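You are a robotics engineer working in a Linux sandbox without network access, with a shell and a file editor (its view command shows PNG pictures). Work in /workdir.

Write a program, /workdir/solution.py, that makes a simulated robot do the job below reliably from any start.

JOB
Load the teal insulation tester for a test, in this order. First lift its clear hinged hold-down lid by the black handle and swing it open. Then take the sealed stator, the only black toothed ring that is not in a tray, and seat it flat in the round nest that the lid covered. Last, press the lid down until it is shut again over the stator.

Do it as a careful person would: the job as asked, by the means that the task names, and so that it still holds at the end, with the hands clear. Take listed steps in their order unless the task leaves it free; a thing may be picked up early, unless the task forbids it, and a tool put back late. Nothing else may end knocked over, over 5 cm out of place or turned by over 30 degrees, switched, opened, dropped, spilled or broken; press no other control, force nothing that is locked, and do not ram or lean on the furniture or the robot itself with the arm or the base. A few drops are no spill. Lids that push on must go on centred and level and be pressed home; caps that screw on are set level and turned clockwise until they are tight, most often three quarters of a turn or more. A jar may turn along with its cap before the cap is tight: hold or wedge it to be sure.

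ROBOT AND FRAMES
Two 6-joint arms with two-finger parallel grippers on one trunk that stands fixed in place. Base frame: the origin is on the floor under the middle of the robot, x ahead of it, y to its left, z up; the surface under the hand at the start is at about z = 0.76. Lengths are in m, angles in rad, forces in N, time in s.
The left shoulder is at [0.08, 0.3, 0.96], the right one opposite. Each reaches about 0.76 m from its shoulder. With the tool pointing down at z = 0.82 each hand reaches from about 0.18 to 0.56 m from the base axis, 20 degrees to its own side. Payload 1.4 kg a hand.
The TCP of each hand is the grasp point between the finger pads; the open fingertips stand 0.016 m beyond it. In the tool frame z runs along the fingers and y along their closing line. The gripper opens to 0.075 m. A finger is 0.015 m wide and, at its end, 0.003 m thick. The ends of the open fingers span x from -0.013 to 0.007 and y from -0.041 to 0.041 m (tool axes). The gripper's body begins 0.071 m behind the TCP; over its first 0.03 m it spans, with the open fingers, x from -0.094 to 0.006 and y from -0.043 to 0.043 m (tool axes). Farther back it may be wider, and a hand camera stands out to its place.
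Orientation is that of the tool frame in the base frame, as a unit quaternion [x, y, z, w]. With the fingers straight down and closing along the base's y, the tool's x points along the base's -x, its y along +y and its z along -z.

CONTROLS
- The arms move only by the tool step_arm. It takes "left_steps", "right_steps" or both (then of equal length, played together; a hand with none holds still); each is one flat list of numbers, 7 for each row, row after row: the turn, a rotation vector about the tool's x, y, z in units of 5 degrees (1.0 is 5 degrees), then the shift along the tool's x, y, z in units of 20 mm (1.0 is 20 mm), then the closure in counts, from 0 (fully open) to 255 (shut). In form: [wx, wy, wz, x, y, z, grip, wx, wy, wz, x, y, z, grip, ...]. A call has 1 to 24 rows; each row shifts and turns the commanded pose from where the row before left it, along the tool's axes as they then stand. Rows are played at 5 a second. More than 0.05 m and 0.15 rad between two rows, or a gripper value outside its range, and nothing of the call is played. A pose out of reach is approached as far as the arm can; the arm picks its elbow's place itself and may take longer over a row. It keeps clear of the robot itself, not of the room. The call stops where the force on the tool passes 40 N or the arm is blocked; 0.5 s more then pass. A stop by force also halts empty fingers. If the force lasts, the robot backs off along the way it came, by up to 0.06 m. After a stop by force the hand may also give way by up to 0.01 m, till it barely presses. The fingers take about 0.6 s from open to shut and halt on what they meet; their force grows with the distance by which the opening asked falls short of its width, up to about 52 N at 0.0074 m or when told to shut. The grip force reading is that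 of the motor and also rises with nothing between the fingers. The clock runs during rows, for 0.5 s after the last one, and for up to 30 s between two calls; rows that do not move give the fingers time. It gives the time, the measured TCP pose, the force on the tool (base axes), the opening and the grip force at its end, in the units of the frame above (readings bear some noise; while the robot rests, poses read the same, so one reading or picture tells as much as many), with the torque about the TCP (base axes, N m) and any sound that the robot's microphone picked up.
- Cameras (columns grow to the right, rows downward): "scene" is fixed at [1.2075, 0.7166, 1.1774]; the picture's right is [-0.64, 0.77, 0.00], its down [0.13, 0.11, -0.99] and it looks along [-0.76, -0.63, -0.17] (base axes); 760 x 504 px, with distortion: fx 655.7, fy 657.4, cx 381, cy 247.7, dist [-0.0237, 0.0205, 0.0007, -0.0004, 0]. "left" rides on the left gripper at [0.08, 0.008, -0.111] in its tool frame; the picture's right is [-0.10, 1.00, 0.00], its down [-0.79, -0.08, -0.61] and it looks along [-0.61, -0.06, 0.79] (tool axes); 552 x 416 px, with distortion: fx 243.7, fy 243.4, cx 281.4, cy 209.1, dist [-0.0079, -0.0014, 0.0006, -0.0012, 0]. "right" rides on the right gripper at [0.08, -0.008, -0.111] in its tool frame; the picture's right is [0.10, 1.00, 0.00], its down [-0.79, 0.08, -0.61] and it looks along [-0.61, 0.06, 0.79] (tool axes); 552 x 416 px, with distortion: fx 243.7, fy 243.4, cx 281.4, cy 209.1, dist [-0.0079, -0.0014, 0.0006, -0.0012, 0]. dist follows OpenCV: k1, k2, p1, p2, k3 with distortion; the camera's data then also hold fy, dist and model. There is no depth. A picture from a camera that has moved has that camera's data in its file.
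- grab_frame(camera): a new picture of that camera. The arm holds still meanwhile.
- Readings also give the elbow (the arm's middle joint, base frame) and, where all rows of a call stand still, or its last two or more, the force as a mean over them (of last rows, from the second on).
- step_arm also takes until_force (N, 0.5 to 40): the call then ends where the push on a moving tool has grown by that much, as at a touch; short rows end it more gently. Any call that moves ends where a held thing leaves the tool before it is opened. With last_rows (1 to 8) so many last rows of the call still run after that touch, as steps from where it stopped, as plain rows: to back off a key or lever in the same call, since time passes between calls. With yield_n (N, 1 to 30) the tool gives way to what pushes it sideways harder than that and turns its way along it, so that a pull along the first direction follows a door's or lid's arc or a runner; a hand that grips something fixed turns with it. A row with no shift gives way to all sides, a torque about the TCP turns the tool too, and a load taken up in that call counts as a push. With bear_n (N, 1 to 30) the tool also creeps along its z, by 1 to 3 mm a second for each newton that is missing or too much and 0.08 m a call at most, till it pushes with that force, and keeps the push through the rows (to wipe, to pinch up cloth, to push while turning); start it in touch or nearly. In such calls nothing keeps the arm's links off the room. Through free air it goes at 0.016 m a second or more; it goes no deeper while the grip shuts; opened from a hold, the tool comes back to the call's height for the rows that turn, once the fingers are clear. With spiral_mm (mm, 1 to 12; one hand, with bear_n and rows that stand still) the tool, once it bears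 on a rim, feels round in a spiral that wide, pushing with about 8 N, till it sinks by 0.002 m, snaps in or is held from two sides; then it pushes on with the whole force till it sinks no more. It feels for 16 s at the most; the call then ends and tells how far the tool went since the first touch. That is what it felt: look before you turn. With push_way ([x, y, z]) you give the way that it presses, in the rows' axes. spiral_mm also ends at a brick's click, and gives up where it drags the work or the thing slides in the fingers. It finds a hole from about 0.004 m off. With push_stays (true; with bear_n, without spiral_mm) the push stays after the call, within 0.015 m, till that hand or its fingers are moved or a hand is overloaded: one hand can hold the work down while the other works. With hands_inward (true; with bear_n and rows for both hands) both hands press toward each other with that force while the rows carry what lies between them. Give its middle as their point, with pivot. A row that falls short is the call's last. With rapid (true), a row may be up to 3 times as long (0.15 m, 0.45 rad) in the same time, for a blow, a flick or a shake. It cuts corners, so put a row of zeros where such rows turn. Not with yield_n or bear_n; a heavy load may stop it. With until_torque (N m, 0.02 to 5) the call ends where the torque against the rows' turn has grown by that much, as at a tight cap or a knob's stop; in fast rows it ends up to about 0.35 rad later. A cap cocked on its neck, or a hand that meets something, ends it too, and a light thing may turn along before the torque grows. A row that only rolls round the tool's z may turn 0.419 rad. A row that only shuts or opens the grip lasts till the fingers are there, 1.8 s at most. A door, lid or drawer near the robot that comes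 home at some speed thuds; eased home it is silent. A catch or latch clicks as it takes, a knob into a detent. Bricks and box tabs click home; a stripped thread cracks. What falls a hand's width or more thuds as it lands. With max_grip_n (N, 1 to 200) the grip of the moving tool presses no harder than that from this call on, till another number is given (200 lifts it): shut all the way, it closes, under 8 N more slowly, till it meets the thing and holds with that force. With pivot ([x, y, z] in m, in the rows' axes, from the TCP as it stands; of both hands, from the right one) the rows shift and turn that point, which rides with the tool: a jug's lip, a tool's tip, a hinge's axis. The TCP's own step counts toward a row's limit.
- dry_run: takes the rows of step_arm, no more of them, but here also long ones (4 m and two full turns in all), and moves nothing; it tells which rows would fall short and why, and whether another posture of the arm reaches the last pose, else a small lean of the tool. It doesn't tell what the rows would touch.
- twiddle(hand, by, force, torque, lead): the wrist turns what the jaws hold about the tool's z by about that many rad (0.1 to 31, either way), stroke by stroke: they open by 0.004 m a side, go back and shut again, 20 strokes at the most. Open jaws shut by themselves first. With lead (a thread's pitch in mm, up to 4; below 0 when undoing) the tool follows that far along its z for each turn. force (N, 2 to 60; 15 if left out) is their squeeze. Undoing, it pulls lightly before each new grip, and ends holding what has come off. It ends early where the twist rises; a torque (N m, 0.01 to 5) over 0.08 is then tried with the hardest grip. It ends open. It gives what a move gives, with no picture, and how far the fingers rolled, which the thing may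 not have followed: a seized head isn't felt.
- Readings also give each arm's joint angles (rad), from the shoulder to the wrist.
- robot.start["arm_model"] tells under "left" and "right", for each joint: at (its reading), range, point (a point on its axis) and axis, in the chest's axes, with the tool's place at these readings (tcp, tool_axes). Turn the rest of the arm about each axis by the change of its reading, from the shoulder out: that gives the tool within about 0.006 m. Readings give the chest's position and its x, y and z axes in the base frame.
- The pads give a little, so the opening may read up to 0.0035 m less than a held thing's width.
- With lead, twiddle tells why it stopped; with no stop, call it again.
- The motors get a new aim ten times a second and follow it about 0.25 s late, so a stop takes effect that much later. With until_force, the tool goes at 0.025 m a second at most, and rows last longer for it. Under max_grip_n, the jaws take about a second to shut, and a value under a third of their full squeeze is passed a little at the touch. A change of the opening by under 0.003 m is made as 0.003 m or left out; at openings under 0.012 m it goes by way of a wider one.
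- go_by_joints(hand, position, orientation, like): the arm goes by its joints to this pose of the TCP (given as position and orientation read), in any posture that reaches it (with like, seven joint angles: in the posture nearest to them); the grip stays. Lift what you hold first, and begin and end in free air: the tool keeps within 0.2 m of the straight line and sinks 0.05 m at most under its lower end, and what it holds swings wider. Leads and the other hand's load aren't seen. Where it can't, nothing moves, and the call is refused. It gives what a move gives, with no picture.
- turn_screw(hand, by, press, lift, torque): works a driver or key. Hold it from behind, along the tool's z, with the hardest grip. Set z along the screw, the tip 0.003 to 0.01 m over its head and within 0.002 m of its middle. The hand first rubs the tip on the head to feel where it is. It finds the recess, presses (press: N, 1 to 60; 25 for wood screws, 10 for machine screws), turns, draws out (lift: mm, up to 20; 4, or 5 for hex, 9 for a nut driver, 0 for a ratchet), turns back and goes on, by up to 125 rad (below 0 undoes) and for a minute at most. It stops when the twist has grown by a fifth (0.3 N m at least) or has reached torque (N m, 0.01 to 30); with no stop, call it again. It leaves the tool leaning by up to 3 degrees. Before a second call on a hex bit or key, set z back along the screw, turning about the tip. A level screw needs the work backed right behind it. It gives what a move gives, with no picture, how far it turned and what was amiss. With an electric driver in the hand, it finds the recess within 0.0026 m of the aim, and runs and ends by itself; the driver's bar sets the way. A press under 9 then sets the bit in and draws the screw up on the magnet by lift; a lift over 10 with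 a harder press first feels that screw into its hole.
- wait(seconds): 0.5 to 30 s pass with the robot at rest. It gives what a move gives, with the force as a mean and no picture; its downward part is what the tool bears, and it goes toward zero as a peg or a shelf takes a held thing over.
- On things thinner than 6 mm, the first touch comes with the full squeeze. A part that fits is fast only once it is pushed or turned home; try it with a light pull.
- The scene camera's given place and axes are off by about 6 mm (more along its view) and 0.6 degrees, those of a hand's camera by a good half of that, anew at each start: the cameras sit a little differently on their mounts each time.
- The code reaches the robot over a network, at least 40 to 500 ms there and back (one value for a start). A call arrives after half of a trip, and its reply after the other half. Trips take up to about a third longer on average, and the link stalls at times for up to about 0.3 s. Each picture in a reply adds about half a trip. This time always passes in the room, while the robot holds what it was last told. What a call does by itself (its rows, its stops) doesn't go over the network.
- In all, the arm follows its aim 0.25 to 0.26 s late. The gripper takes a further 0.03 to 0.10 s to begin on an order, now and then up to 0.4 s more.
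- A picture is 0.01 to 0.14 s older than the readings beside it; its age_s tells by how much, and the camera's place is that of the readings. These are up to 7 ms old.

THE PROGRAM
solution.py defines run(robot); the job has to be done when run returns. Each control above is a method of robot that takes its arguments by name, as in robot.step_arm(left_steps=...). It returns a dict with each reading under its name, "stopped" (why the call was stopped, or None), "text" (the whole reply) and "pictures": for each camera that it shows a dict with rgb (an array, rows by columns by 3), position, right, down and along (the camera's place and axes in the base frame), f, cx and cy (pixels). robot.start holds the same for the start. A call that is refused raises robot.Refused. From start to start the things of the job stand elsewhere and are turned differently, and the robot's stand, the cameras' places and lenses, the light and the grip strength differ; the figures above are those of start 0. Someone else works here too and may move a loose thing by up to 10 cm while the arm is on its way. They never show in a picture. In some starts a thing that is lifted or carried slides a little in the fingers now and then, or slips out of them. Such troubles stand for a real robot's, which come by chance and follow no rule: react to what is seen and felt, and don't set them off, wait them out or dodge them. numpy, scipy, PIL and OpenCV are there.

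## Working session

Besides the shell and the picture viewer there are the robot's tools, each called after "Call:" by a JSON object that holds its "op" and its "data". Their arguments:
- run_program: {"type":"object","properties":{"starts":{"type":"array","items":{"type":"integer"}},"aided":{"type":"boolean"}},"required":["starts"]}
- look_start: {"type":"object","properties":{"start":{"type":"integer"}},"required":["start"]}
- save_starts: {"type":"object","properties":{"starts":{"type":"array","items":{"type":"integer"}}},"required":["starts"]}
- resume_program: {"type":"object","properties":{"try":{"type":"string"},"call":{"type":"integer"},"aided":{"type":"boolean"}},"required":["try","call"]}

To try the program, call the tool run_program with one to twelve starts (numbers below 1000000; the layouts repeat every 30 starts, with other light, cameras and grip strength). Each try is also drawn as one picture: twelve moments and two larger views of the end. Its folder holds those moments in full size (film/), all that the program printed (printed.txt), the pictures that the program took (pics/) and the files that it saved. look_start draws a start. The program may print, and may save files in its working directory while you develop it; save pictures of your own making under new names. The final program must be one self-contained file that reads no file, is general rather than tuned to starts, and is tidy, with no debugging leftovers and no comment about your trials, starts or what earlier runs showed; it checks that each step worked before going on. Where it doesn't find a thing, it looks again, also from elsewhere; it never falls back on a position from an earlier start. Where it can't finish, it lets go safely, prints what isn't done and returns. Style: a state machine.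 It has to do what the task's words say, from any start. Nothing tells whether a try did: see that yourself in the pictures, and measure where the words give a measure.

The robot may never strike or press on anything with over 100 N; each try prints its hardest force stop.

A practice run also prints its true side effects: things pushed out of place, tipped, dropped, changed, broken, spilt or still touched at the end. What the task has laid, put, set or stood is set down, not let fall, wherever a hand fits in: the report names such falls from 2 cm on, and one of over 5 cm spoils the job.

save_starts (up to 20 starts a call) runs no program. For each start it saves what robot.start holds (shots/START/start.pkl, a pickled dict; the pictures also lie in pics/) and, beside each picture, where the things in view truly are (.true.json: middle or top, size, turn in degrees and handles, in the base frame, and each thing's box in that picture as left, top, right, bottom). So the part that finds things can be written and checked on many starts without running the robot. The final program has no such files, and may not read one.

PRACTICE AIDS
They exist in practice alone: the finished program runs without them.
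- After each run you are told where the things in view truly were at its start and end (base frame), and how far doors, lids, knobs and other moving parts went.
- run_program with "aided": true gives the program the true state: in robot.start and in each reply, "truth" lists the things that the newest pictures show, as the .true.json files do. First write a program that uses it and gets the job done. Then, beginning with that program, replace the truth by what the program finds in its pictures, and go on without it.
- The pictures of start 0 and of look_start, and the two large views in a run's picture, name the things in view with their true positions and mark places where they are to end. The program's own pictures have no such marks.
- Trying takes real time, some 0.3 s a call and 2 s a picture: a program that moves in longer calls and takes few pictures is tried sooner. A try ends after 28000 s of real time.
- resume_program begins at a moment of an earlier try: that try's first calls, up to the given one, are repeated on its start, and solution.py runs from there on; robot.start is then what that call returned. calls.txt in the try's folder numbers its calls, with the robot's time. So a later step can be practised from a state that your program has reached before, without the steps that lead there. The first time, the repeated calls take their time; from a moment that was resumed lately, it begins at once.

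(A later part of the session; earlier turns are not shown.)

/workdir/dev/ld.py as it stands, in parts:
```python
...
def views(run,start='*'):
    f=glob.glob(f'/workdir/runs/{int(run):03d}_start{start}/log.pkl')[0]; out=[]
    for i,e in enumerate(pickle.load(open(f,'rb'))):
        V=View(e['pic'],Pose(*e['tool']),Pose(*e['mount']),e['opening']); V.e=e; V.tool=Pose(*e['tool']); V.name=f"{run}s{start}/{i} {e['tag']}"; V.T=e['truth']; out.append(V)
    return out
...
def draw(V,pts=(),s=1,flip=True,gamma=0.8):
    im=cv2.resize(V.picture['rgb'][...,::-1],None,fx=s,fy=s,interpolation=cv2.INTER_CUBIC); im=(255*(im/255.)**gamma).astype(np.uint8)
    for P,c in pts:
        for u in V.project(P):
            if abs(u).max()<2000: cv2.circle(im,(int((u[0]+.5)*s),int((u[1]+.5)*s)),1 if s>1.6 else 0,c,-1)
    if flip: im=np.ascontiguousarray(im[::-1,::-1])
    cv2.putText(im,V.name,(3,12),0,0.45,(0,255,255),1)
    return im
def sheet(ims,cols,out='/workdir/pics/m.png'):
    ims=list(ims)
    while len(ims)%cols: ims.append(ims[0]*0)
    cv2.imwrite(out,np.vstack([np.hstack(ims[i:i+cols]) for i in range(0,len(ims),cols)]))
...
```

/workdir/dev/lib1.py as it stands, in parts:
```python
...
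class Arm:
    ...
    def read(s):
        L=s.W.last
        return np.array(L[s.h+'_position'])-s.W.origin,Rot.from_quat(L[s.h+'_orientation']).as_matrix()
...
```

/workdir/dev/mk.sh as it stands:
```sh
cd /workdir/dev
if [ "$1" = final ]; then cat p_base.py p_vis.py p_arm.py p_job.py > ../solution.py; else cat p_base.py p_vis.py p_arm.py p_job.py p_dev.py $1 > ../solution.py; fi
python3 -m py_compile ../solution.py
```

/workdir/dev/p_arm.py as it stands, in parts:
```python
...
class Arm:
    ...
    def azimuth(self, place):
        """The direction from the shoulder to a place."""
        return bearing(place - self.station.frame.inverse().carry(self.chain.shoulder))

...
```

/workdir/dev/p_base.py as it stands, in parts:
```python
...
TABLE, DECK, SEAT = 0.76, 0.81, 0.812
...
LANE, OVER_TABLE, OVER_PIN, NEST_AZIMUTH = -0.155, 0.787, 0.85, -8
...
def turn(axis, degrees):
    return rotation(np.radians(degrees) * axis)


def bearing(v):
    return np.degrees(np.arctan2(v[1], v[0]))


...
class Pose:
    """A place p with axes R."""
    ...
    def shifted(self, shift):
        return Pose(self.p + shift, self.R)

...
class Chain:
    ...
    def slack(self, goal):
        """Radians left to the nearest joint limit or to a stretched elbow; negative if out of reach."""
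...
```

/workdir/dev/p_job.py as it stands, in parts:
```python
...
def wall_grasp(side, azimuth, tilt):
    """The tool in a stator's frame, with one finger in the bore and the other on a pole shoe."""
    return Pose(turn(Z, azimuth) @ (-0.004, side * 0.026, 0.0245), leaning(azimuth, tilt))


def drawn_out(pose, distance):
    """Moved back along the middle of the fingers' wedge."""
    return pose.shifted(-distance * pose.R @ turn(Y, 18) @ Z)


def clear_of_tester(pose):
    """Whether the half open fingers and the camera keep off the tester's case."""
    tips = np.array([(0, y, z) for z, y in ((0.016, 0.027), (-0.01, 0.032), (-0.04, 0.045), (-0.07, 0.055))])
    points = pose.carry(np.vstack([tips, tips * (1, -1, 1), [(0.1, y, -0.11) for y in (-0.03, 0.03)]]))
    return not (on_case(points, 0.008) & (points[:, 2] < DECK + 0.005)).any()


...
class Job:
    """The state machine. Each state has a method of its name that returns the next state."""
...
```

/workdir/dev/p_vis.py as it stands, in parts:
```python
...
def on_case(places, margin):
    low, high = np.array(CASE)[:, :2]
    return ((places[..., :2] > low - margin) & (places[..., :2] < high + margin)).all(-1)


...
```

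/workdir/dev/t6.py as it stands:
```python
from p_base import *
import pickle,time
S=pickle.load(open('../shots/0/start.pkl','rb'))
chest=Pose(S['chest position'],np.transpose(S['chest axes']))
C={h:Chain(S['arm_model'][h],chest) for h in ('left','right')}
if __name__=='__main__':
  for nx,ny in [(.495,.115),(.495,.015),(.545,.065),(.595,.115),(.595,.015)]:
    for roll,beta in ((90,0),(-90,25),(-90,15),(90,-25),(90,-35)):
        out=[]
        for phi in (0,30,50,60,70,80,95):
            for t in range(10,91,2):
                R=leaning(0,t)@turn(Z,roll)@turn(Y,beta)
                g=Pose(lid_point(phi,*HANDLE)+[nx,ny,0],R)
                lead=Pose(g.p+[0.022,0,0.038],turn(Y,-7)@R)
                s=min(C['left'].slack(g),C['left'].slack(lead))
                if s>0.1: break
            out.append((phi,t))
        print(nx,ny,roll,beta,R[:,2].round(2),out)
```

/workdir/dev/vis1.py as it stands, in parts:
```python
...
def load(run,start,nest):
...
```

View /workdir/pics/m.png

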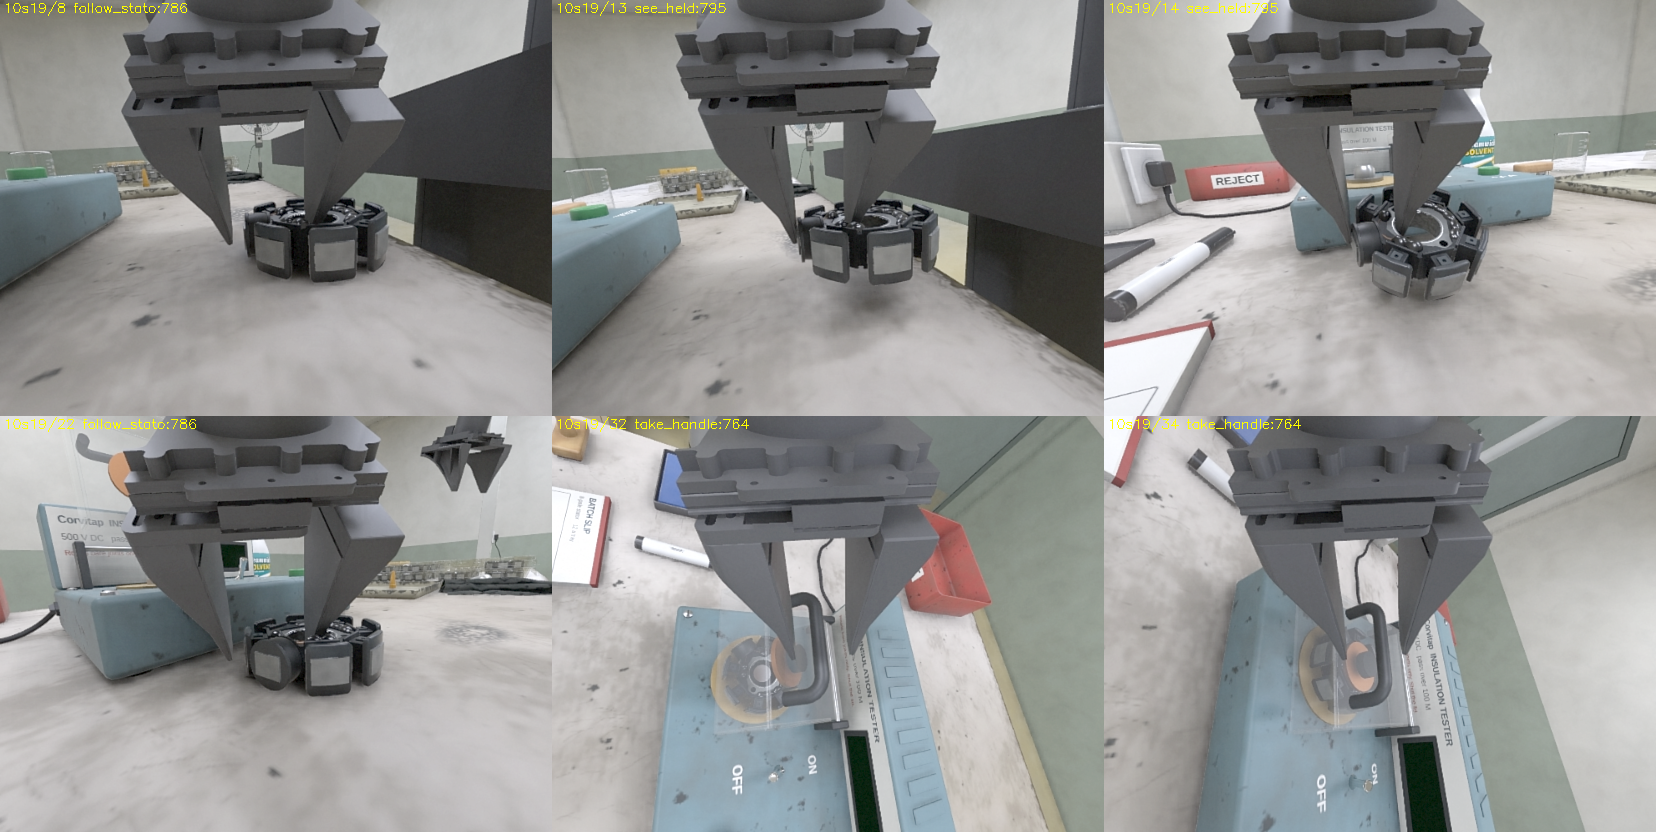

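```bash
cd /workdir/runs; grep -n -E "^==|^[A-Z_]+: " 010_start1/printed.txt | cut -c1-120 | tr '\n' ' '; echo; sed -n '16,64p' 010_start1/printed.txt | cut -c1-170; awk '/== DRAW_LID/,0' 010_start1/printed.txt | cut -c1-170
```

```text
1:== FIND_TESTER 9:== CHECK_OPEN 16:== LIFT_LID 47:== CHECK_OPEN 54:== PUSH_LID 66:== CHECK_OPEN 73:== FIND_STATOR 84:== GRASP_STATOR 109:== SEAT_STATOR 147:== CHECK_SEAT 154:== CHECK_SHUT 161:== DRAW_LID 176:== CHECK_SHUT 183:== PRESS_LID 209:== CHECK_SHUT 
== LIFT_LID
take_handle:761  opening 0.032 -> 0.0321 0.0 pos [-153.4   36.1  963.9] 
take_handle:762  l t16 k0.0 pos [-108.3   10.6  934.3] err [ 0.5 -0.7  6.2] [ 0.2 -0.7 -0.2] lead [-0.5  0.7 -6.2] w 0.0321 0.2 F [0 0 3] 
take_handle:763  l t17 k0.0 pos [-79.7   1.1 907.6] err [-3.7  0.1  0. ] [ 0.4  0.1 -0.2] lead [ 3.7 -0.1 -0. ] w 0.0321 0.0 F [-7  2  2] 
   look#2 take_handle:764  LID -0.0 ST [-154. -256.  760.] yaw 35.0 tilt 0
      fit tester [30  0 28 57 22] [0.61 0.   0.76 0.9  0.92] [ -3.1   5.7 815.4] tilt 0.5 yaw 0.2
      sight True error [  8.  -10.3 -12.6] [ 1.9  2.  -0.2]
      lid -0.5
take_handle:768  l t19 k1 pos [-59.9  -4.3 897. ] err [-0.4 -0.  -0.3] [-0.4  0.4  0. ] lead [ 4.1 -0.1  0.3] w 0.0321 0.1 F [-5  0  1] 
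take_handle:769  l t20 k1 pos [-33.9 -13.4 884.1] err [ 1.1 -1.4  2.1] [-0.1 -0.1 -0. ] lead [ 3.   1.3 -1.8] w 0.0321 0.0 F [-5  2  2] 
take_handle:770  l t21 k1 pos [-32.9 -12.9 885.9] err [ 2.1 -0.9  3.9] [-0.2 -0.5  0. ] lead [ 0.9  2.2 -5.7] w 0.0321 0.0 F [0 0 1] 
take_handle:770  l t22 k1 pos [-33.1 -12.8 884.5] err [ 1.9 -0.8  2.5] [-0.2 -0.4  0.1] lead [-0.9  2.9 -8.2] w 0.0321 0.1 F [0 0 2] 
take_handle:770  l t23 k1 pos [-34.8 -11.9 881.5] err [ 0.2  0.1 -0.5] [-0.1 -0.1  0.2] lead [-1.1  2.8 -7.7] w 0.0321 0.0 F [ 0 -1  2] 
take_handle:771  opening 0 -> 0.0098 18.7 pos [-34.2 -11.3 880.9] 
lift_lid:889     l t27 k0.9 pos [-33.6 -11.4 881.3] err [-1.8  0.6 -9.9] [ 0.8  0.1 -0. ] lead [0.3 1.4 3.5] w 0.0098 18.4 F [ 0 -1 -5] 
lift_lid:889     l t29 k0.9 pos [-32.3 -11.2 883.8] err [ -4.5   0.8 -16.3] [ 1.3  2.  -0.4] lead [ 4.8  0.4 19.4] w 0.0098 18.6 F [ 0 -3 -6] 
lift_lid:889     l t30 k0.9 pos [-26.2 -11.4 899.3] err [-3.2  0.6 -9.3] [0.8 1.2 0.2] lead [ 7.5 -0.3 26.7] w 0.0098 18.8 F [-1  0 -7] 
lift_lid:889     l t32 k0.9 pos [-18.2 -11.  912.2] err [-0.6  1.  -4.4] [0.8 0.3 0.1] lead [ 7.4 -1.3 28.5] w 0.0098 18.8 F [-4 -2 -6] 
lift_lid:889     l t33 k0.9 pos [-12.3 -11.3 919.5] err [-0.9  0.7 -4.7] [0.8 0.2 0.1] lead [ 7.5 -1.9 30.4] w 0.0098 19.0 F [-3 -1 -7] 
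lift_lid:889     l t34 k0.9 pos [ -5.  -11.  926.5] err [-0.4  1.  -4.7] [ 0.5  0.3 -0.2] lead [ 7.2 -2.7 32. ] w 0.0098 19.3 F [-11   3  -9] 
lift_lid:889     l t35 k0.9 pos [  1.5 -11.1 932.4] err [-1.2  0.9 -5.2] [ 0.6  0.7 -0.1] lead [ 7.7 -3.4 34. ] w 0.0098 18.6 F [-9  1 -9] 
lift_lid:889     l t36 k0.9 pos [  4.5 -11.  934.4] err [-6.1  1.  -8.9] [ 0.7  2.3 -0. ] lead [13.1 -4.1 39.5] w 0.0098 19.8 F [-8  2 -9] 
lift_lid:889     l t38 k0.9 pos [ 15.2 -11.1 943.1] err [-3.8  0.9 -5.2] [0.4 1.6 0.1] lead [15.6 -4.6 40.7] w 0.0099 19.4 F [-17   4 -10] 
lift_lid:889     l t39 k0.9 pos [ 21.8 -10.9 948.1] err [-6.   1.1 -4.4] [ 0.4  1.8 -0.3] lead [20.  -5.3 41. ] w 0.0099 19.2 F [-11   3  -8] 
lift_lid:889     l t40 k0.9 pos [ 32.4 -11.  954.1] err [-4.5  1.  -1.9] [ 0.2  1.3 -0.2] lead [22.5 -5.8 38.8] w 0.0099 18.6 F [-10   3  -6] 
lift_lid:889     l t42 k0.9 pos [ 50.9 -11.8 962.3] err [4.6 0.2 3.7] [-0.6 -1.  -0.7] lead [15.6 -5.4 31.3] w 0.0099 19.3 F [14 -3  2] 
lift_lid:889     l t43 k0.9 pos [ 52.1 -13.1 962.1] err [-3.7 -1.1  1.6] [-0.4  0.3 -0.7] lead [17.7 -3.8 26.5] w 0.0099 19.1 F [ 4  0 -2] 
lift_lid:889     l t44 k0.9 pos [ 52.7 -12.6 961.3] err [-3.1 -0.6  0.8] [-0.2  0.2 -0.5] lead [19.1 -2.9 23.1] w 0.0099 19.9 F [-6  4 -2] 
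leave_handle:780 l t45 k0.0 pos [ 51.6 -12.6 960.8] err [-1.1  0.  -0.5] [-0.  -0.1 -0.6] lead [1.1 0.  0.5] w 0.0099 18.9 F [-3  1 -2] 
leave_handle:781 opening 0.018 -> 0.0179 0.0 pos [ 51.9 -13.  960.5] 
leave_handle:782 l t48 k0.0 pos [  16.8    2.  1010.7] err [ 2.3 -3.8 -5.9] [0.  0.3 0.2] lead [-2.3  3.8  5.9] w 0.0179 0.0 F [ 7 -2  3] 
== CHECK_OPEN
inspections:746  l t52 k0.0 pos [-149.7   34.9  962.9] err [ 0.3 -0.1 -2.1] [-0.1  0.5 -0.1] lead [-0.3  0.1  2.1] w 0.0179 0.1 F [ 6 -3  1] 
inspections:747  opening 0.075 -> 0.075 0.2 pos [-149.3   35.2  962.9] 
   look#3 inspections:748  LID 61.7 ST [-154. -256.  760.] yaw 35.0 tilt 0
      fit tester [53 15 50 40 33] [0.88 0.75 0.72 0.38 0.92] [  2.3  -6.  809.7] tilt 0.4 yaw 359.9
      sight True error [  5.5  -5.5 -10.2] [ 2.2  1.9 -0.1]
      lid 61.0
== PUSH_LID
push_lid:897     opening 0 -> 0.0 0.1 pos [-152.7   39.9  965. ] 
push_lid:899     l t62 k0.0 pos [-77.5  26.1 921. ] err [-0.8 -2.7  6.9] [-0.7 -0.4 -0.2] lead [ 0.8  2.7 -6.9] w 0.0 0.0 F [ 1 -1  4] 
push_lid:900     l t63 k1 pos [-63.1  29.7 910.8] err [-1.4  0.9 -3.3] [ 0.3  0.3 -0. ] lead [ 2.3  1.9 -3.7] w 0.0 0.0 F [-5  4  1] 
push_lid:902     l t65 k0.8 pos [-24.   28.9 913.9] err [-2.3  0.1 -0.2] [ 0.  -0.   0.1] lead [ 4.1  1.5 -2.8] w 0.0 0.1 F [-6  2  1] 
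push_lid:902     l t66 k0.8 pos [-14.1  28.6 919.3] err [-3.  -0.2 -3.8] [ 0.3  0.7 -0. ] lead [6.3 1.4 1.6] w 0.0 0.0 F [-10   4   0] 
push_lid:902     l t68 k0.8 pos [ -1.6  28.3 928.6] err [-1.9 -0.5 -2.4] [-0.   0.3 -0.2] lead [7.  1.7 3.7] w 0.0 0.1 F [-9  3  1] 
push_lid:902     l t69 k0.8 pos [ 11.2  28.5 936. ] err [-1.4 -0.3 -1.6] [-0.1  0.6 -0.3] lead [6.9 1.7 4.6] w 0.0 0.1 F [-7  2 -1] 
push_lid:902     l t70 k0.8 pos [ 24.1  28.7 941.7] err [-1.3 -0.1 -1.2] [0.2 0.4 0.1] lead [6.9 1.5 4.8] w 0.0 0.0 F [-7  2 -1] 
push_lid:902     l t71 k0.8 pos [ 38.5  28.3 945.9] err [-0.3 -0.5 -0.8] [-0.1 -0.   0.1] lead [5.8 1.7 4.7] w 0.0 0.0 F [-7  2 -1] 
push_lid:902     l t72 k0.8 pos [ 43.6  27.5 942.8] err [-8.9 -1.3 -6.3] [ 0.9  2.1 -0.2] lead [13.6  2.7 10.1] w 0.0 0.0 F [-20   6   1] 
== DRAW_LID
draw_lid:990     opening 0 -> 0.0 35.2 pos [-150.1   31.4  965.4] 
draw_lid:993     l t149 k0.0 pos [  -8.8   -1.1 1029.3] err [-2.3 -0.6  4.8] [-0.4 -0.3  0.2] lead [ 2.3  0.6 -4.8] w 0.0 35.1 F [-8  4 -4] 
draw_lid:994     l t150 k0.0 pos [  82.4   -2.3 1012.2] err [-1.1 -1.8  5.7] [-0.4 -0.5  0.2] lead [ 1.1  1.8 -5.7] w 0.0 34.8 F [-13   4  -4] 
draw_lid:995     l t152 k1 pos [ 82.4  -0.8 994.1] err [-1.1 -0.3 -2.4] [-0.1  0.5 -0.1] lead [ 2.2  2.2 -3.3] w 0.0 34.9 F [ 3 -3  2] 
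draw_lid:998     l t153 k0.0 pos [ 82.   -2.1 988.8] err [10.6 -4.9 25.9] [-1.6 -4.8 -0.4] lead [-10.6   4.9 -25.9] w 0.0 34.9 F [10 -3  4] 
draw_lid:998     l t154 k0.0 pos [ 69.2  -2.9 989.3] err [11.9 -5.7 26.1] [-1.9 -5.1 -0.7] lead [-11.9   5.7 -26.1] w 0.0 35.1 F [ 8 -4  4] 
draw_lid:998     l t156 k0.0 pos [ 55.1  -2.5 988.6] err [11.8 -5.3 26.6] [-1.8 -5.1 -0.6] lead [-11.8   5.3 -26.6] w 0.0 35.6 F [ 8 -2  4] 
draw_lid:998     l t157 k0.0 pos [ 41.5  -2.1 986.5] err [12.  -4.9 27.3] [-1.8 -5.1 -0.6] lead [-12.    4.9 -27.3] w 0.0 35.3 F [ 8 -3  4] 
draw_lid:998     l t158 k0.0 pos [ 27.3  -1.9 982.5] err [11.3 -4.7 27.5] [-1.8 -5.  -0.6] lead [-11.3   4.7 -27.5] w 0.0 34.9 F [ 5 -2  4] 
draw_lid:998     l t159 k0.0 pos [ 14.8  -1.1 977.8] err [11.7 -3.9 28.4] [-1.8 -5.1 -0.4] lead [-11.7   3.9 -28.4] w 0.0 34.6 F [ 7 -3  4] 
draw_lid:998     l t161 k0.0 pos [ -1.6   0.  960.7] err [ 7.5 -2.8 18.3] [-1.1 -3.4 -0.3] lead [ -7.5   2.8 -18.3] w 0.0 35.4 F [3 0 1] 
draw_lid:998     l t162 k0.0 pos [-20.    2.8 928. ] err [ 0.5  0.  -6.1] [ 0.4  0.4 -0.4] lead [-0.5 -0.   6.1] w 0.0 35.2 F [ 8 -3 -1] 
draw_lid:999     l t163 k0.0 pos [-23.1   4.  939.6] err [ -3.1   1.2 -13.4] [ 0.4  1.1 -0.1] lead [ 3.1 -1.2 13.4] w 0.0 34.8 F [ 0  0 -3] 
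draw_lid:1000    l t164 k0.0 pos [-61.4  15.2 961.5] err [ 2.7  0.  -4.4] [ 0.2  0.1 -0.1] lead [-2.7 -0.   4.4] w 0.0 35.1 F [ 6 -2  0] 
== CHECK_SHUT
inspections:746  l t166 k0.0 pos [-145.7   34.   963.6] err [ 4.3 -1.  -1.4] [ 0.  -0.1 -0.5] lead [-4.3  1.   1.4] w 0.0 35.2 F [ 7 -2 -1] 
inspections:747  opening 0.075 -> 0.075 0.1 pos [-146.4   33.7  963.3] 
   look#17 inspections:748  NESTMOVED [7. 5. 0.] LID 34.1 ST [ -1.   1. 812.] yaw 6.0 tilt 0
      fit tester [23 19 46 62 36] [0.38 0.95 0.71 0.6  1.  ] [ -0.4  -2.1 812.8] tilt 0.6 yaw 359.7
      sight True error [ -3.1 -17.1  -9.8] [2.1 1.9 2.2]
      lid 34.5
== PRESS_LID
take_handle:761  opening 0.032 -> 0.0321 0.1 pos [-146.2   36.8  961.9] 
take_handle:762  l t173 k0.0 pos [ -35.5   10.1 1020.5] err [-2.1 -1.2  4.1] [ 0.3 -0.7 -0.5] lead [ 2.1  1.2 -4.1] w 0.0321 0.1 F [-4  1 -1] 
take_handle:763  l t174 k0.0 pos [-19.4   2.3 991.9] err [-1.7  1.4 10.8] [-0.  -1.  -0.3] lead [  1.7  -1.4 -10.8] w 0.0321 0.0 F [0 0 1] 
   look#18 take_handle:764  NESTMOVED [7. 5. 0.] LID 34.1 ST [ -1.   1. 812.] yaw 6.0 tilt 0
      fit tester [27  0 32 44 21] [0.46 0.   0.64 0.86 0.91] [  0.4  -1.1 810.3] tilt 1.2 yaw 0.6
      sight True error [ -3.3 -11.9  -8.2] [0.8 2.  1.6]
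      lid 34.0
take_handle:768  l t176 k1 pos [-12.3  -3.6 956.6] err [-2.5  0.7 -6.9] [-0.   0.9 -0.2] lead [ 4.2 -2.1 -4. ] w 0.0321 0.1 F [-11   4  -3] 
take_handle:768  l t178 k1 pos [ -7.4  -4.9 962.3] err [ 2.4 -0.6 -1.2] [ 0.  -0.4  0.3] lead [ 1.8 -1.4 -2.8] w 0.0321 0.0 F [-6  3 -2] 
take_handle:769  l t179 k1 pos [  0.8 -11.5 938. ] err [-1.2  0.5  1. ] [0.1 0.3 0.1] lead [ 3.  -2.  -3.8] w 0.0321 0.1 F [-13   5  -3] 
take_handle:771  opening 0 -> 0.0098 26.8 pos [ -0.2 -11.7 937.8] 
press_lid:1011   l t183 k0.9 pos [ -5.2 -11.6 933.8] err [0.  0.4 3.2] [-0.2  0.7 -0.6] lead [ 3.6 -2.  -6.4] w 0.0098 26.7 F [ 7 -1  5] 
press_lid:1011   l t184 k0.9 pos [-13.4 -11.2 926.6] err [-1.5  0.8  2.9] [-0.2  0.1 -0.5] lead [ 4.7 -2.7 -8.7] w 0.0098 27.2 F [4 1 6] 
press_lid:1011   l t186 k0.9 pos [-20.7 -11.3 918.4] err [-2.8  0.7  2.2] [ 0.1  0.1 -0.1] lead [  7.1  -3.2 -10. ] w 0.0098 26.8 F [0 2 6] 
press_lid:1011   l t187 k0.9 pos [-29.8 -10.8 902.8] err [-6.6  1.2 -5.5] [ 0.3  2.1 -0.5] lead [12.9 -4.1 -3.5] w 0.0098 27.1 F [-4  4  7] 
press_lid:1011   l t188 k0.9 pos [-37.1 -10.6 883.5] err [ -9.2   1.4 -16.4] [ 0.8  3.5 -0.4] lead [20.8 -5.1 13.2] w 0.0097 26.5 F [-3  4  6] 
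press_lid:1011   l t189 k0.9 pos [-36.7 -10.9 883.2] err [-4.9  1.1 -7.9] [ 0.6  2.  -1. ] lead [23.6 -5.8 19.7] w 0.0097 26.4 F [-16  10   8] 
press_lid:1011   l t190 k0.9 pos [-33.6 -12.5 881.8] err [ 1.4 -0.5 -0.2] [ 0.3 -0.3 -0.1] lead [19.9 -4.7 18. ] w 0.009 23.4 F [-14   9   9] 
press_lid:1014   l t192 k0.9 pos [-32.  -13.5 880.8] err [ 3.  -1.5  9.8] [-0.5 -2.3 -0. ] lead [15.  -2.8  6.4] w 0.0087 21.0 F [-14   8   9] 
press_lid:1014   l t193 k0.9 pos [-32.2 -13.4 880.4] err [ 2.8 -1.4  9.4] [-0.5 -2.3 -0. ] lead [10.7 -1.2 -3.7] w 0.0087 20.9 F [-15   8   8] 
press_lid:1014   l t194 k0.9 pos [-32.2 -13.7 880.1] err [ 2.8 -1.7  9.1] [-0.4 -1.9 -0.1] lead [  6.9   0.6 -12.4] w 0.0087 21.5 F [-13   9   7] 
press_lid:1014   l t196 k0.9 pos [-32.2 -13.6 879.5] err [ 2.8 -1.6  8.5] [-0.6 -1.5 -0.2] lead [  3.5   2.1 -19.6] w 0.0087 21.3 F [-16   9   8] 
leave_handle:780 l t197 k0.0 pos [-32.4 -13.8 881.4] err [-0.2 -0.2  1.9] [-0.1 -0.2 -0.5] lead [ 0.2  0.2 -1.9] w 0.0085 20.7 F [-1  0  2] 
leave_handle:781 opening 0.018 -> 0.0176 0.0 pos [-32.  -13.4 881.3] 
leave_handle:782 l t200 k0.0 pos [-88.1   5.3 912.8] err [ 2.2 -0.2 -2.4] [0. 0. 0.] lead [-2.2  0.2  2.4] w 0.0176 0.1 F [ 5 -2 -3] 
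== CHECK_SHUT
inspections:746  l t204 k0.0 pos [-151.4   36.1  957.3] err [-1.4  1.1 -7.7] [ 0.1  1.  -0. ] lead [ 1.4 -1.1  7.7] w 0.0176 0.0 F [ 1  1 -1] 
inspections:747  opening 0.075 -> 0.075 0.1 pos [-151.3   36.3  958.2] 
   look#19 inspections:748  NESTMOVED [8. 5. 0.] LID -0.0 ST [ -1.   1. 812.] yaw 6.0 tilt 0
      fit tester [ 8 20 49 64 35] [0.13 1.   0.64 0.63 0.97] [  0.6  -0.7 814.6] tilt 1.2 yaw 359.4
      sight True error [ -4.3 -15.6 -10.2] [2.  2.  2.2]
      lid -0.5
park:724         l t208 k0.0 pos [-232.6  264.3  975. ] err [-1.3 -2.2  0.1] [ 0.3 -0.1  0.2] lead [ 1.3  2.2 -0.1] w 0.075 0.0 F [-6 -2 -3] 
Done: the stator is seated and the lid is shut.
```

```bash
cd /workdir/runs; grep -n -E "look#" 010_start1/printed.txt | cut -c1-120; sed -n '109,146p' 010_start1/printed.txt | cut -c1-170
```

```text
6:   look#0 find_tester:866  LID -0.0 ST [-154. -256.  760.] yaw 35.0 tilt 0
12:   look#1 inspections:748  LID -0.0 ST [-154. -256.  760.] yaw 35.0 tilt 0
20:   look#2 take_handle:764  LID -0.0 ST [-154. -256.  760.] yaw 35.0 tilt 0
50:   look#3 inspections:748  LID 61.7 ST [-154. -256.  760.] yaw 35.0 tilt 0
69:   look#4 inspections:748  LID 95.0 ST [-154. -256.  760.] yaw 35.0 tilt 0
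76:   look#5 find_stator:911  LID 95.0 ST [-154. -256.  760.] yaw 35.0 tilt 0
88:   look#6 follow_stato:786  LID 95.0 ST [-154. -256.  760.] yaw 35.0 tilt 0
92:   look#7 follow_stato:786  LID 95.0 ST [-154. -256.  760.] yaw 35.0 tilt 0
101:   look#8 follow_stato:786  LID 95.0 ST [-154. -256.  760.] yaw 35.0 tilt 0
107:   look#9 see_held:795  LID 95.0 ST [-155. -253.  777.] yaw 39.0 tilt 2
111:   look#10 see_held:795  LID 95.0 ST [-162.  -11.  803.] yaw 42.0 tilt 5
115:   look#11 see_held:795  LID 95.0 ST [-79.  -8. 857.] yaw 1.0 tilt 6
121:   look#12 see_held:795  LID 95.0 ST [ -6.  -4. 846.] yaw 4.0 tilt 1
126:   look#13 see_held:795  LID 95.0 ST [ -7.  -2. 845.] yaw 3.0 tilt 1
141:   look#14 see_held:795  NESTMOVED [7. 5. 0.] LID 95.0 ST [ -3.  -1. 823.] yaw 3.0 tilt 4
150:   look#15 inspections:748  NESTMOVED [7. 5. 0.] LID 95.0 ST [ -1.   1. 812.] yaw 6.0 tilt 0
157:   look#16 inspections:748  NESTMOVED [7. 5. 0.] LID 95.0 ST [ -1.   1. 812.] yaw 6.0 tilt 0
179:   look#17 inspections:748  NESTMOVED [7. 5. 0.] LID 34.1 ST [ -1.   1. 812.] yaw 6.0 tilt 0
187:   look#18 take_handle:764  NESTMOVED [7. 5. 0.] LID 34.1 ST [ -1.   1. 812.] yaw 6.0 tilt 0
212:   look#19 inspections:748  NESTMOVED [8. 5. 0.] LID -0.0 ST [ -1.   1. 812.] yaw 6.0 tilt 0
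== SEAT_STATOR
seat_stator:949  l t110 k1 pos [-160.2   18.3  828.8] err [-1.5 -7.2 18.8] [-1.3  0.2 -0.6] lead [10.5 -2.8 14.4] w 0.0293 52.0 F [ 5 -4 -4] 
   look#10 see_held:795  LID 95.0 ST [-162.  -11.  803.] yaw 42.0 tilt 5
      fit stator [32 11 16] [0.56 0.58 0.4 ] [-155.2   -8.1  805.9] tilt 4.2 yaw 42.1
seat_stator:951  l t112 k1 pos [-154.8   29.5  869.2] err [-0.9  3.7 -4.6] [-0.   0.2  0.3] lead [11.4 -6.6 19. ] w 0.0293 51.6 F [-4  2 -5] 
seat_stator:954  l t114 k1 pos [-77.4  22.9 882.9] err [ 1.5 -2.9  9.1] [-0.8 -1.1  0.3] lead [ 9.9 -3.7 10. ] w 0.0286 51.7 F [-4  1 -1] 
   look#11 see_held:795  LID 95.0 ST [-79.  -8. 857.] yaw 1.0 tilt 6
      fit stator [26 13 16] [0.47 0.68 0.44] [-71.7  -3.1 859.1] tilt 4.7 yaw 1.3
      fit tester [23 18 41 26 12] [0.88 0.9  0.46 0.53 0.86] [  3.1   5.9 817. ] tilt 1.2 yaw 1.1
      sight True error [ 6.1 -4.8 -9.6] [ 1.7  2.3 -1.3]
seat_stator:956  l t116 k1 pos [-64.   25.4 872.6] err [ 0.1 -0.4  1.2] [ 0.  -0.5 -0.4] lead [ 9.8 -3.3  8.7] w 0.0286 51.7 F [-10   4  -3] 
seat_stator:958  l t118 k1 pos [ -5.9  23.8 869. ] err [-1.8 -2.  -0.4] [0.  0.6 0.7] lead [11.5 -1.4  9.1] w 0.0286 51.6 F [-10   4  -3] 
   look#12 see_held:795  LID 95.0 ST [ -6.  -4. 846.] yaw 4.0 tilt 1
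      fit stator [29 11 16] [0.54 0.61 0.44] [ -1.2  -2.3 844.3] tilt 0.5 yaw 2.8
      fit tester [35 14 29 28 27] [0.9  0.88 0.85 0.54 0.93] [  2.8   2.4 811.3] tilt 0.1 yaw 359.3
      sight True error [ 3.1 -7.4 -8.9] [ 1.7  2.3 -0.6]
seat_stator:958  l t120 k1 pos [ -8.3  23.4 868.2] err [-3.9 -2.8  4.4] [0.2 0.6 0.7] lead [15.5  1.4  4.7] w 0.0284 52.2 F [-5 -2  1] 
   look#13 see_held:795  LID 95.0 ST [ -7.  -2. 845.] yaw 3.0 tilt 1
      fit stator [26 13 20] [0.49 0.81 0.56] [ -4.   -2.7 843.4] tilt 0.6 yaw 2.2
      fit tester [36 13 29 26 28] [0.97 0.81 0.85 0.5  0.97] [  1.1   0.1 811.2] tilt 0.2 yaw 359.8
      sight True error [ 2.1 -7.6 -8. ] [ 1.8  2.5 -0.4]
seat_stator:961  l t121 k1 pos [ -9.8  24.6 868.9] err [-5.6 -1.6 -0. ] [0.6 0.9 0.3] lead [21.1  2.9  4.7] w 0.0284 51.9 F [-13   1   2] 
seat_stator:961  l t122 k1 pos [ -9.   25.6 869.5] err [-4.8 -0.6  0.6] [ 0.5  0.9 -0.7] lead [25.9  3.5  4.1] w 0.0284 52.1 F [-6 -4  3] 
seat_stator:961  l t123 k1 pos [ -8.7  25.7 869.1] err [-4.5 -0.5  0.2] [ 0.5  0.9 -0.6] lead [30.4  3.9  4. ] w 0.0284 51.9 F [-16   0   2] 
seat_stator:961  l t125 k1 pos [ -5.2  24.7 870. ] err [-1.  -1.5  1.1] [-0.2  0.1 -0.5] lead [31.4  5.4  2.9] w 0.0284 51.9 F [-10  -2   4] 
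seat_stator:961  l t126 k1 pos [ -5.2  24.9 869.7] err [-1.  -1.3  0.8] [-0.3  0.1 -0.4] lead [32.4  6.6  2.1] w 0.0284 51.9 F [-19   2   2] 
lower:817        l t127 k1 pos [  0.1  24.3 870.1] err [ 4.3 -1.9  5.7] [-0.5 -1.3 -0.1] lead [28.1  8.5 -3.6] w 0.0284 51.5 F [-11  -1   5] 
lower:817        l t128 k1 pos [  2.5  24.  869.6] err [ 6.7 -2.2 10.6] [-0.6 -1.9  0. ] lead [ 21.5  10.6 -14.2] w 0.0284 51.9 F [-19   1   6] 
lower:817        l t130 k1 pos [  7.2  23.3 868.8] err [11.4 -2.9 15.2] [-0.8 -3.3  0.4] lead [ 10.1  13.5 -29.4] w 0.0284 51.6 F [-21   0   6] 
lower:817        l t131 k1 pos [  5.1  24.3 865.6] err [ 9.3 -1.9 17.4] [-0.4 -2.9  0.1] lead [  0.8  15.3 -46.8] w 0.0284 52.0 F [-21   1  11] 
lower:817        l t133 k1 pos [ -0.5  26.2 852.9] err [ 3.7  0.  10.2] [ 0.  -1.   0.1] lead [ -2.9  15.3 -57. ] w 0.0284 51.8 F [-17   0  13] 
lower:818        l t134 k1 pos [ -0.1  29.9 843. ] err [4.1 3.7 0.3] [ 0.6 -0.5  1.1] lead [ -7.   11.5 -57.3] w 0.0283 51.7 F [-15   0  13] 
   look#14 see_held:795  NESTMOVED [7. 5. 0.] LID 95.0 ST [ -3.  -1. 823.] yaw 3.0 tilt 4
      fit stator [27  9 21] [0.51 0.56 0.58] [  6.    3.7 817.5] tilt 1.9 yaw 3.0
      fit tester [30  6 28 23 29] [0.88 0.5  0.82 0.56 0.91] [  5.8   6.  808.2] tilt 0.4 yaw 357.9
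      sight True error [ -4.7 -13.8  -4.3] [1.7 2.2 1.7]
let_go:823       opening 0.04 -> 0.04 0.0 pos [ -7.5  22.6 846.8] 
let_go:824       l t139 k0.0 pos [-23.3  25.6 883.2] err [ -2.1   1.6 -11.7] [ 0.1  1.2 -0.2] lead [ 2.1 -1.6 11.7] w 0.0402 0.1 F [ 8 -4 -2] 
```

```bash
cd /workdir/dev; cat > a1.py <<'E'
exec(open('ld.py').read())
Vs=views(10,1)
for i in (8,9,10,11,12,13,14):
    V=Vs[i]; z=V.tool.R[:,2]; h=V.e['held']
    print(i, V.tool.p, 'tool tilt',np.degrees(np.arccos(-z[2])), 'az',bearing(z), 'roll',np.degrees(np.arcsin(V.tool.R[2,1])))
for s,ii in ((8,(42,43)),(19,(26,27))):
  W=views(10,s)
  for i in ii:
    V=W[i]; z=V.tool.R[:,2]; print(s,i, V.tool.p, 'tool tilt',np.degrees(np.arccos(-z[2])), 'az',bearing(z), 'roll',np.degrees(np.arcsin(V.tool.R[2,1])))
sheet([draw(Vs[i],gamma=0.6) for i in (4,11,13,14)]+[draw(views(10,8)[43],gamma=0.6),draw(views(10,19)[27],gamma=0.6)],3)
E
python3 a1.py; ls ../runs/010_start1/film
```

```text
8 [-0.1357 -0.2408  0.7897] tool tilt 40.35896254167697 az -55.4976987218081 roll -0.7890511729552959
9 [-0.1387 -0.2364  0.8077] tool tilt 38.28433933584954 az -55.442848958107774 roll -0.7956138856023051
10 [-0.1602  0.0183  0.8288] tool tilt 41.13905356503847 az -10.078215693276906 roll -1.4968974285045749
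11 [-0.0774  0.0229  0.8829] tool tilt 38.25679308643693 az -8.56564567512322 roll -1.299180537674828
12 [-0.0059  0.0238  0.869 ] tool tilt 32.941439022288876 az -7.428562024370619 roll -1.4814366729173043
13 [-0.0083  0.0234  0.8682] tool tilt 32.71063451311123 az -7.142617971231081 roll -1.0232570218881216
14 [-0.0001  0.0299  0.843 ] tool tilt 33.73986259938726 az -5.894094217809104 roll -0.4250401083828883
8 42 [-0.0034  0.0242  0.8716] tool tilt 40.97422318716899 az -8.586081144070329 roll -2.1012180589749225
8 43 [-0.0024  0.0244  0.8664] tool tilt 40.7583041511498 az -7.999144943195475 roll -1.7134517365562185
19 26 [-0.002   0.0241  0.8707] tool tilt 39.9518904513021 az -8.460098977978532 roll -1.4823272662287599
19 27 [-0.0023  0.0231  0.8663] tool tilt 39.5233562262205 az -8.606641990033449 roll -1.5672264635147806
00_0s.png
01_17s.png
02_34s.png
03_45s.png
04_65s.png
05_82s.png
06_99s.png
07_116s.png
08_139s.png
09_155s.png
10_183s.png
11_209s.png
```

View /workdir/pics/m.png

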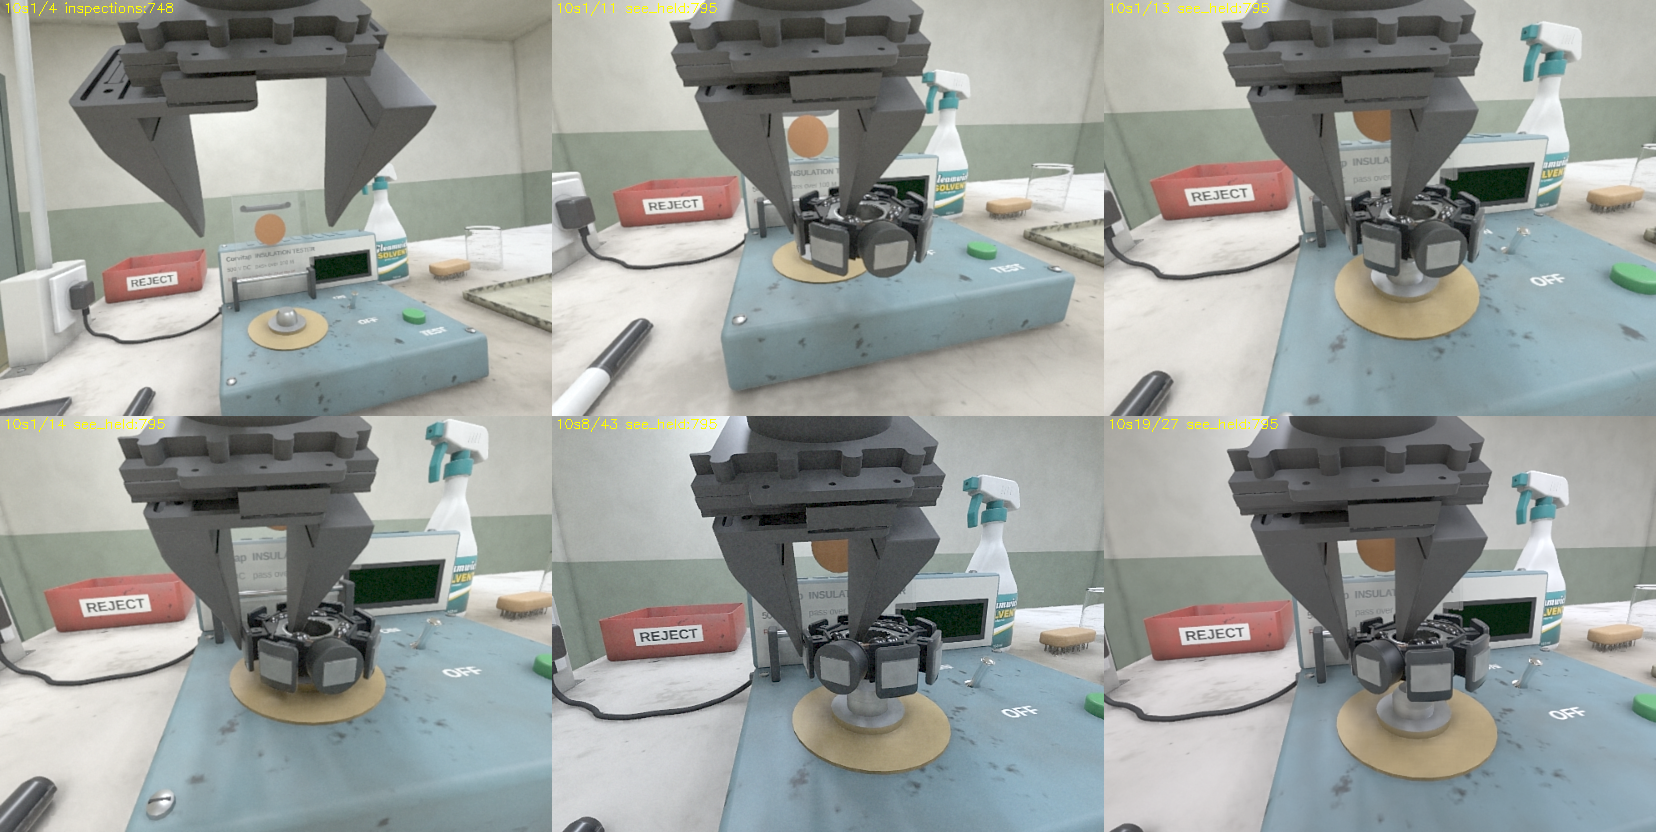

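```bash
cd /workdir/dev; cat t7.py | head -40; ls ../shots/0 ../shots/0/pics; python3 - <<'E'
import json,glob,pickle
import numpy as np
for s in range(30):
    T={}
    for f in glob.glob(f'/workdir/shots/{s}/pics/*.true.json'):
        d=json.load(open(f))
        for t in (d if isinstance(d,list) else d.get('things',d.get('truth'))): T[t['name']]=t
    print(s, T.get('tester nest',{}).get('top'), T.get('sealed stator',{}).get('centre'), T.get('sealed stator',{}).get('yaw'))
E
```

```text
from t6 import *
def grip(side,tilt,az): 
    R=leaning(az,tilt); return Pose(turn(Z,az)@[-0.004,side*0.026,0.024],R)
for h,side in (('left',1),('right',-1)):
  for nx,ny in [(.495,.115),(.495,.015),(.545,.065),(.595,.115),(.595,.065),(.595,.015)]:
    print(h,nx,ny,[(t,az,round(min(C[h].slack(grip(side,t,-side*az).shifted([nx,ny,z])) for z in (0.80,0.87)),2)) for t in (40,44) for az in (0,10,20,30)])
for h,side in (('left',1),('right',-1)):
  print(h)
  for x in (0.55,0.5,0.45,0.4,0.35,0.3,0.25,0.2):
    row=[]
    for y in np.arange(0.2,-0.41,-0.05):
        n=bearing(np.array([x,y,0])-C[h].shoulder)
        row.append(min(min(C[h].slack(grip(side,42,n+d).shifted([x,y,z])) for z in (0.75,0.82)) for d in (-22,22)))
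    print(x,np.round(row,2))
../shots/0:
pics
start.pkl

../shots/0/pics:
000_left.json
000_left.png
000_left.true.json
000_right.json
000_right.png
000_right.true.json
000_scene.json
000_scene.png
000_scene.true.json
0 [0.545, 0.065, 0.812] [0.349, -0.023, 0.773] 28.0
1 [0.595, 0.065, 0.812] [0.441, -0.191, 0.773] 125.0
2 [0.595, 0.065, 0.812] [0.428, -0.097, 0.773] 47.0
3 [0.545, 0.065, 0.812] [0.328, -0.197, 0.773] 6.0
4 [0.495, 0.065, 0.812] [0.249, -0.019, 0.773] 23.0
5 [0.545, 0.065, 0.812] [0.391, -0.012, 0.773] 108.0
6 [0.545, 0.115, 0.812] [0.363, 0.035, 0.773] -169.0
7 [0.595, 0.065, 0.812] [0.422, -0.149, 0.773] -164.0
8 [0.495, 0.015, 0.812] [0.254, -0.23, 0.773] 56.0
9 [0.545, 0.115, 0.812] [0.357, 0.061, 0.773] 170.0
10 [0.495, 0.015, 0.812] [0.24, -0.169, 0.773] -38.0
11 [0.545, 0.065, 0.812] [0.314, -0.145, 0.773] 14.0
12 [0.595, 0.065, 0.812] [0.367, -0.08, 0.773] -42.0
13 None [0.294, -0.096, 0.773] -5.0
14 None [0.235, -0.048, 0.773] -104.0
15 [0.545, 0.065, 0.812] [0.342, -0.161, 0.773] -95.0
16 [0.595, 0.065, 0.812] [0.445, 0.022, 0.773] -168.0
17 [0.595, 0.015, 0.812] [0.376, -0.17, 0.773] -134.0
18 [0.545, 0.115, 0.812] [0.31, 0.008, 0.773] -53.0
19 [0.495, 0.115, 0.812] [0.258, 0.076, 0.773] -8.0
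20 [0.595, 0.065, 0.812] [0.427, -0.059, 0.773] -137.0
21 [0.545, 0.065, 0.812] [0.294, -0.195, 0.773] 180.0
22 [0.595, 0.065, 0.812] [0.365, -0.075, 0.773] -166.0
23 [0.595, 0.065, 0.812] [0.337, -0.106, 0.773] 100.0
24 [0.545, 0.015, 0.812] [0.331, -0.174, 0.773] 83.0
25 [0.545, 0.065, 0.812] [0.29, -0.12, 0.773] -53.0
26 [0.595, 0.115, 0.812] [0.391, -0.153, 0.773] -127.0
27 [0.545, 0.115, 0.812] [0.298, 0.065, 0.773] 32.0
28 [0.495, 0.115, 0.812] [0.298, -0.097, 0.773] 28.0
29 [0.495, 0.015, 0.812] [0.336, -0.174, 0.773] 137.0
```

```bash
cd /workdir/dev; cat > a2.py <<'E'
exec(open('p_base.py').read()+open('p_vis.py').read()+open('p_arm.py').read()+open('p_job.py').read())
import pickle,json,glob,types
L=[]
for s in range(30):
    T={}
    for f in glob.glob(f'/workdir/shots/{s}/pics/*.true.json'):
        d=json.load(open(f))
        for t in (d if isinstance(d,list) else d.get('things',d.get('truth'))): T[t['name']]=t
    n=T.get('tester nest',{}).get('top') or (np.array(T['tester lid']['centre'])+[0.003,0,0])
    L.append((np.array(n)*[1,1,0],np.array(T['sealed stator']['centre'])-[0,0,0.013],T['sealed stator']['yaw']))
pickle.dump(L,open('layouts.pkl','wb'))
st=pickle.load(open('/workdir/shots/0/start.pkl','rb'))
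J=Job(types.SimpleNamespace(start=st))
rng=np.random.default_rng(0)
for nest in {tuple(np.round(l[0],3)) for l in L}:
    J.station.frame=Pose(nest)
    print(nest,[(t,round(J.left.slack(*[wall_grasp(sd,-8,t).shifted(z*Z) for z in (SEAT,OVER_PIN+0.02)]),2)) for t in (39,42,45,48,51) for sd in (1,)])
def best(arm,S,tilts):
    out=[]
    for tilt in tilts:
      for side in (1,-1):
        for az in range(0,360,45):
            pose=S@wall_grasp(side,az,tilt); swing=abs((bearing(pose.R[:,2])-arm.azimuth(pose.p)+180)%360-180)
            if swing<70 and clear_of_tester(pose): out.append((arm.slack(pose,drawn_out(pose,0.07),pose.shifted(0.05*Z)),swing,side))
    return max(out,default=(-2,0,0))
bad=0;n=0
for s,(nest,p,yaw) in enumerate(L):
    J.station.frame=Pose(nest)
    for k in range(9):
        a=rng.uniform(0,360); q=p+turn(Z,a)@X*rng.uniform(0.04,0.1)*(k>0)
        if q[0]<0.22 or on_case(q-nest,0.045): continue
        S=Pose(q-nest,turn(Z,yaw)); b=best(J.left,S,(45,)); n+=1
        if b[0]<0.12: bad+=1; print(s,k,q.round(3),(q-nest).round(3),np.round(b,2),'right',np.round(best(J.right,S,(45,)),2))
print(bad,n)
E
time python3 a2.py
```

```text
(np.float64(0.495), np.float64(0.115), np.float64(0.0)) [(39, np.float64(1.11)), (42, np.float64(1.05)), (45, np.float64(0.99)), (48, np.float64(0.94)), (51, np.float64(0.88))]
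(np.float64(0.545), np.float64(0.015), np.float64(0.0)) [(39, np.float64(0.81)), (42, np.float64(0.9)), (45, np.float64(0.98)), (48, np.float64(1.05)), (51, np.float64(1.12))]
(np.float64(0.545), np.float64(0.115), np.float64(0.0)) [(39, np.float64(1.1)), (42, np.float64(1.17)), (45, np.float64(1.23)), (48, np.float64(1.16)), (51, np.float64(1.11))]
(np.float64(0.495), np.float64(0.015), np.float64(0.0)) [(39, np.float64(1.08)), (42, np.float64(1.15)), (45, np.float64(1.21)), (48, np.float64(1.18)), (51, np.float64(1.14))]
(np.float64(0.595), np.float64(0.015), np.float64(0.0)) [(39, np.float64(0.44)), (42, np.float64(0.56)), (45, np.float64(0.67)), (48, np.float64(0.77)), (51, np.float64(0.86))]
(np.float64(0.545), np.float64(0.065), np.float64(0.0)) [(39, np.float64(0.98)), (42, np.float64(1.06)), (45, np.float64(1.13)), (48, np.float64(1.2)), (51, np.float64(1.21))]
(np.float64(0.595), np.float64(0.065), np.float64(0.0)) [(39, np.float64(0.66)), (42, np.float64(0.76)), (45, np.float64(0.85)), (48, np.float64(0.94)), (51, np.float64(1.01))]
(np.float64(0.495), np.float64(0.065), np.float64(0.0)) [(39, np.float64(1.21)), (42, np.float64(1.17)), (45, np.float64(1.11)), (48, np.float64(1.05)), (51, np.float64(1.0))]
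(np.float64(0.595), np.float64(0.115), np.float64(0.0)) [(39, np.float64(0.8)), (42, np.float64(0.89)), (45, np.float64(0.97)), (48, np.float64(1.05)), (51, np.float64(1.13))]
1 4 [ 0.54  -0.193  0.76 ] [-0.055 -0.258  0.76 ] [-1.   37.67 -1.  ] right [ 1.11 25.3  -1.  ]
1 229
real	0m5.767s
user	0m5.914s
sys	0m0.027s
```

```bash
cd /workdir/runs; awk '$2>115 && $2<123' 010_start19/calls.txt; cd ../dev; cat > e5.py <<'E'

STD = {'stopped','clock','pictures','truth','arm_model','text','chest position','chest axes'}
def extra(r): return {k: v for k, v in r.items() if k not in STD and not k.startswith(('left_', 'right_'))}
def run(robot):
    r = robot.start
    print(r['clock'], r['stopped'], r['left_position'], extra(r))
    for rows in ([0,0,0,0,0,-2,100], [0,0,0,0,0,-2,100, 0,0,0,0,0,30,100, 0,0,0,0,0,-30,100], [0,0,0,5,0,-2,100, 0,0,0,0,0,-12,100]):
        r = robot.dry_run(left_steps=rows)
        print({k: v for k, v in r.items() if k not in ('pictures', 'truth')})
E
sh mk.sh e5.py
```

```text
99 115.5 s step_arm
100 116.3 s step_arm
101 117.1 s step_arm
102 117.9 s step_arm
103 118.9 s step_arm
104 120.3 s step_arm
105 121.5 s step_arm
106 122.7 s step_arm
```

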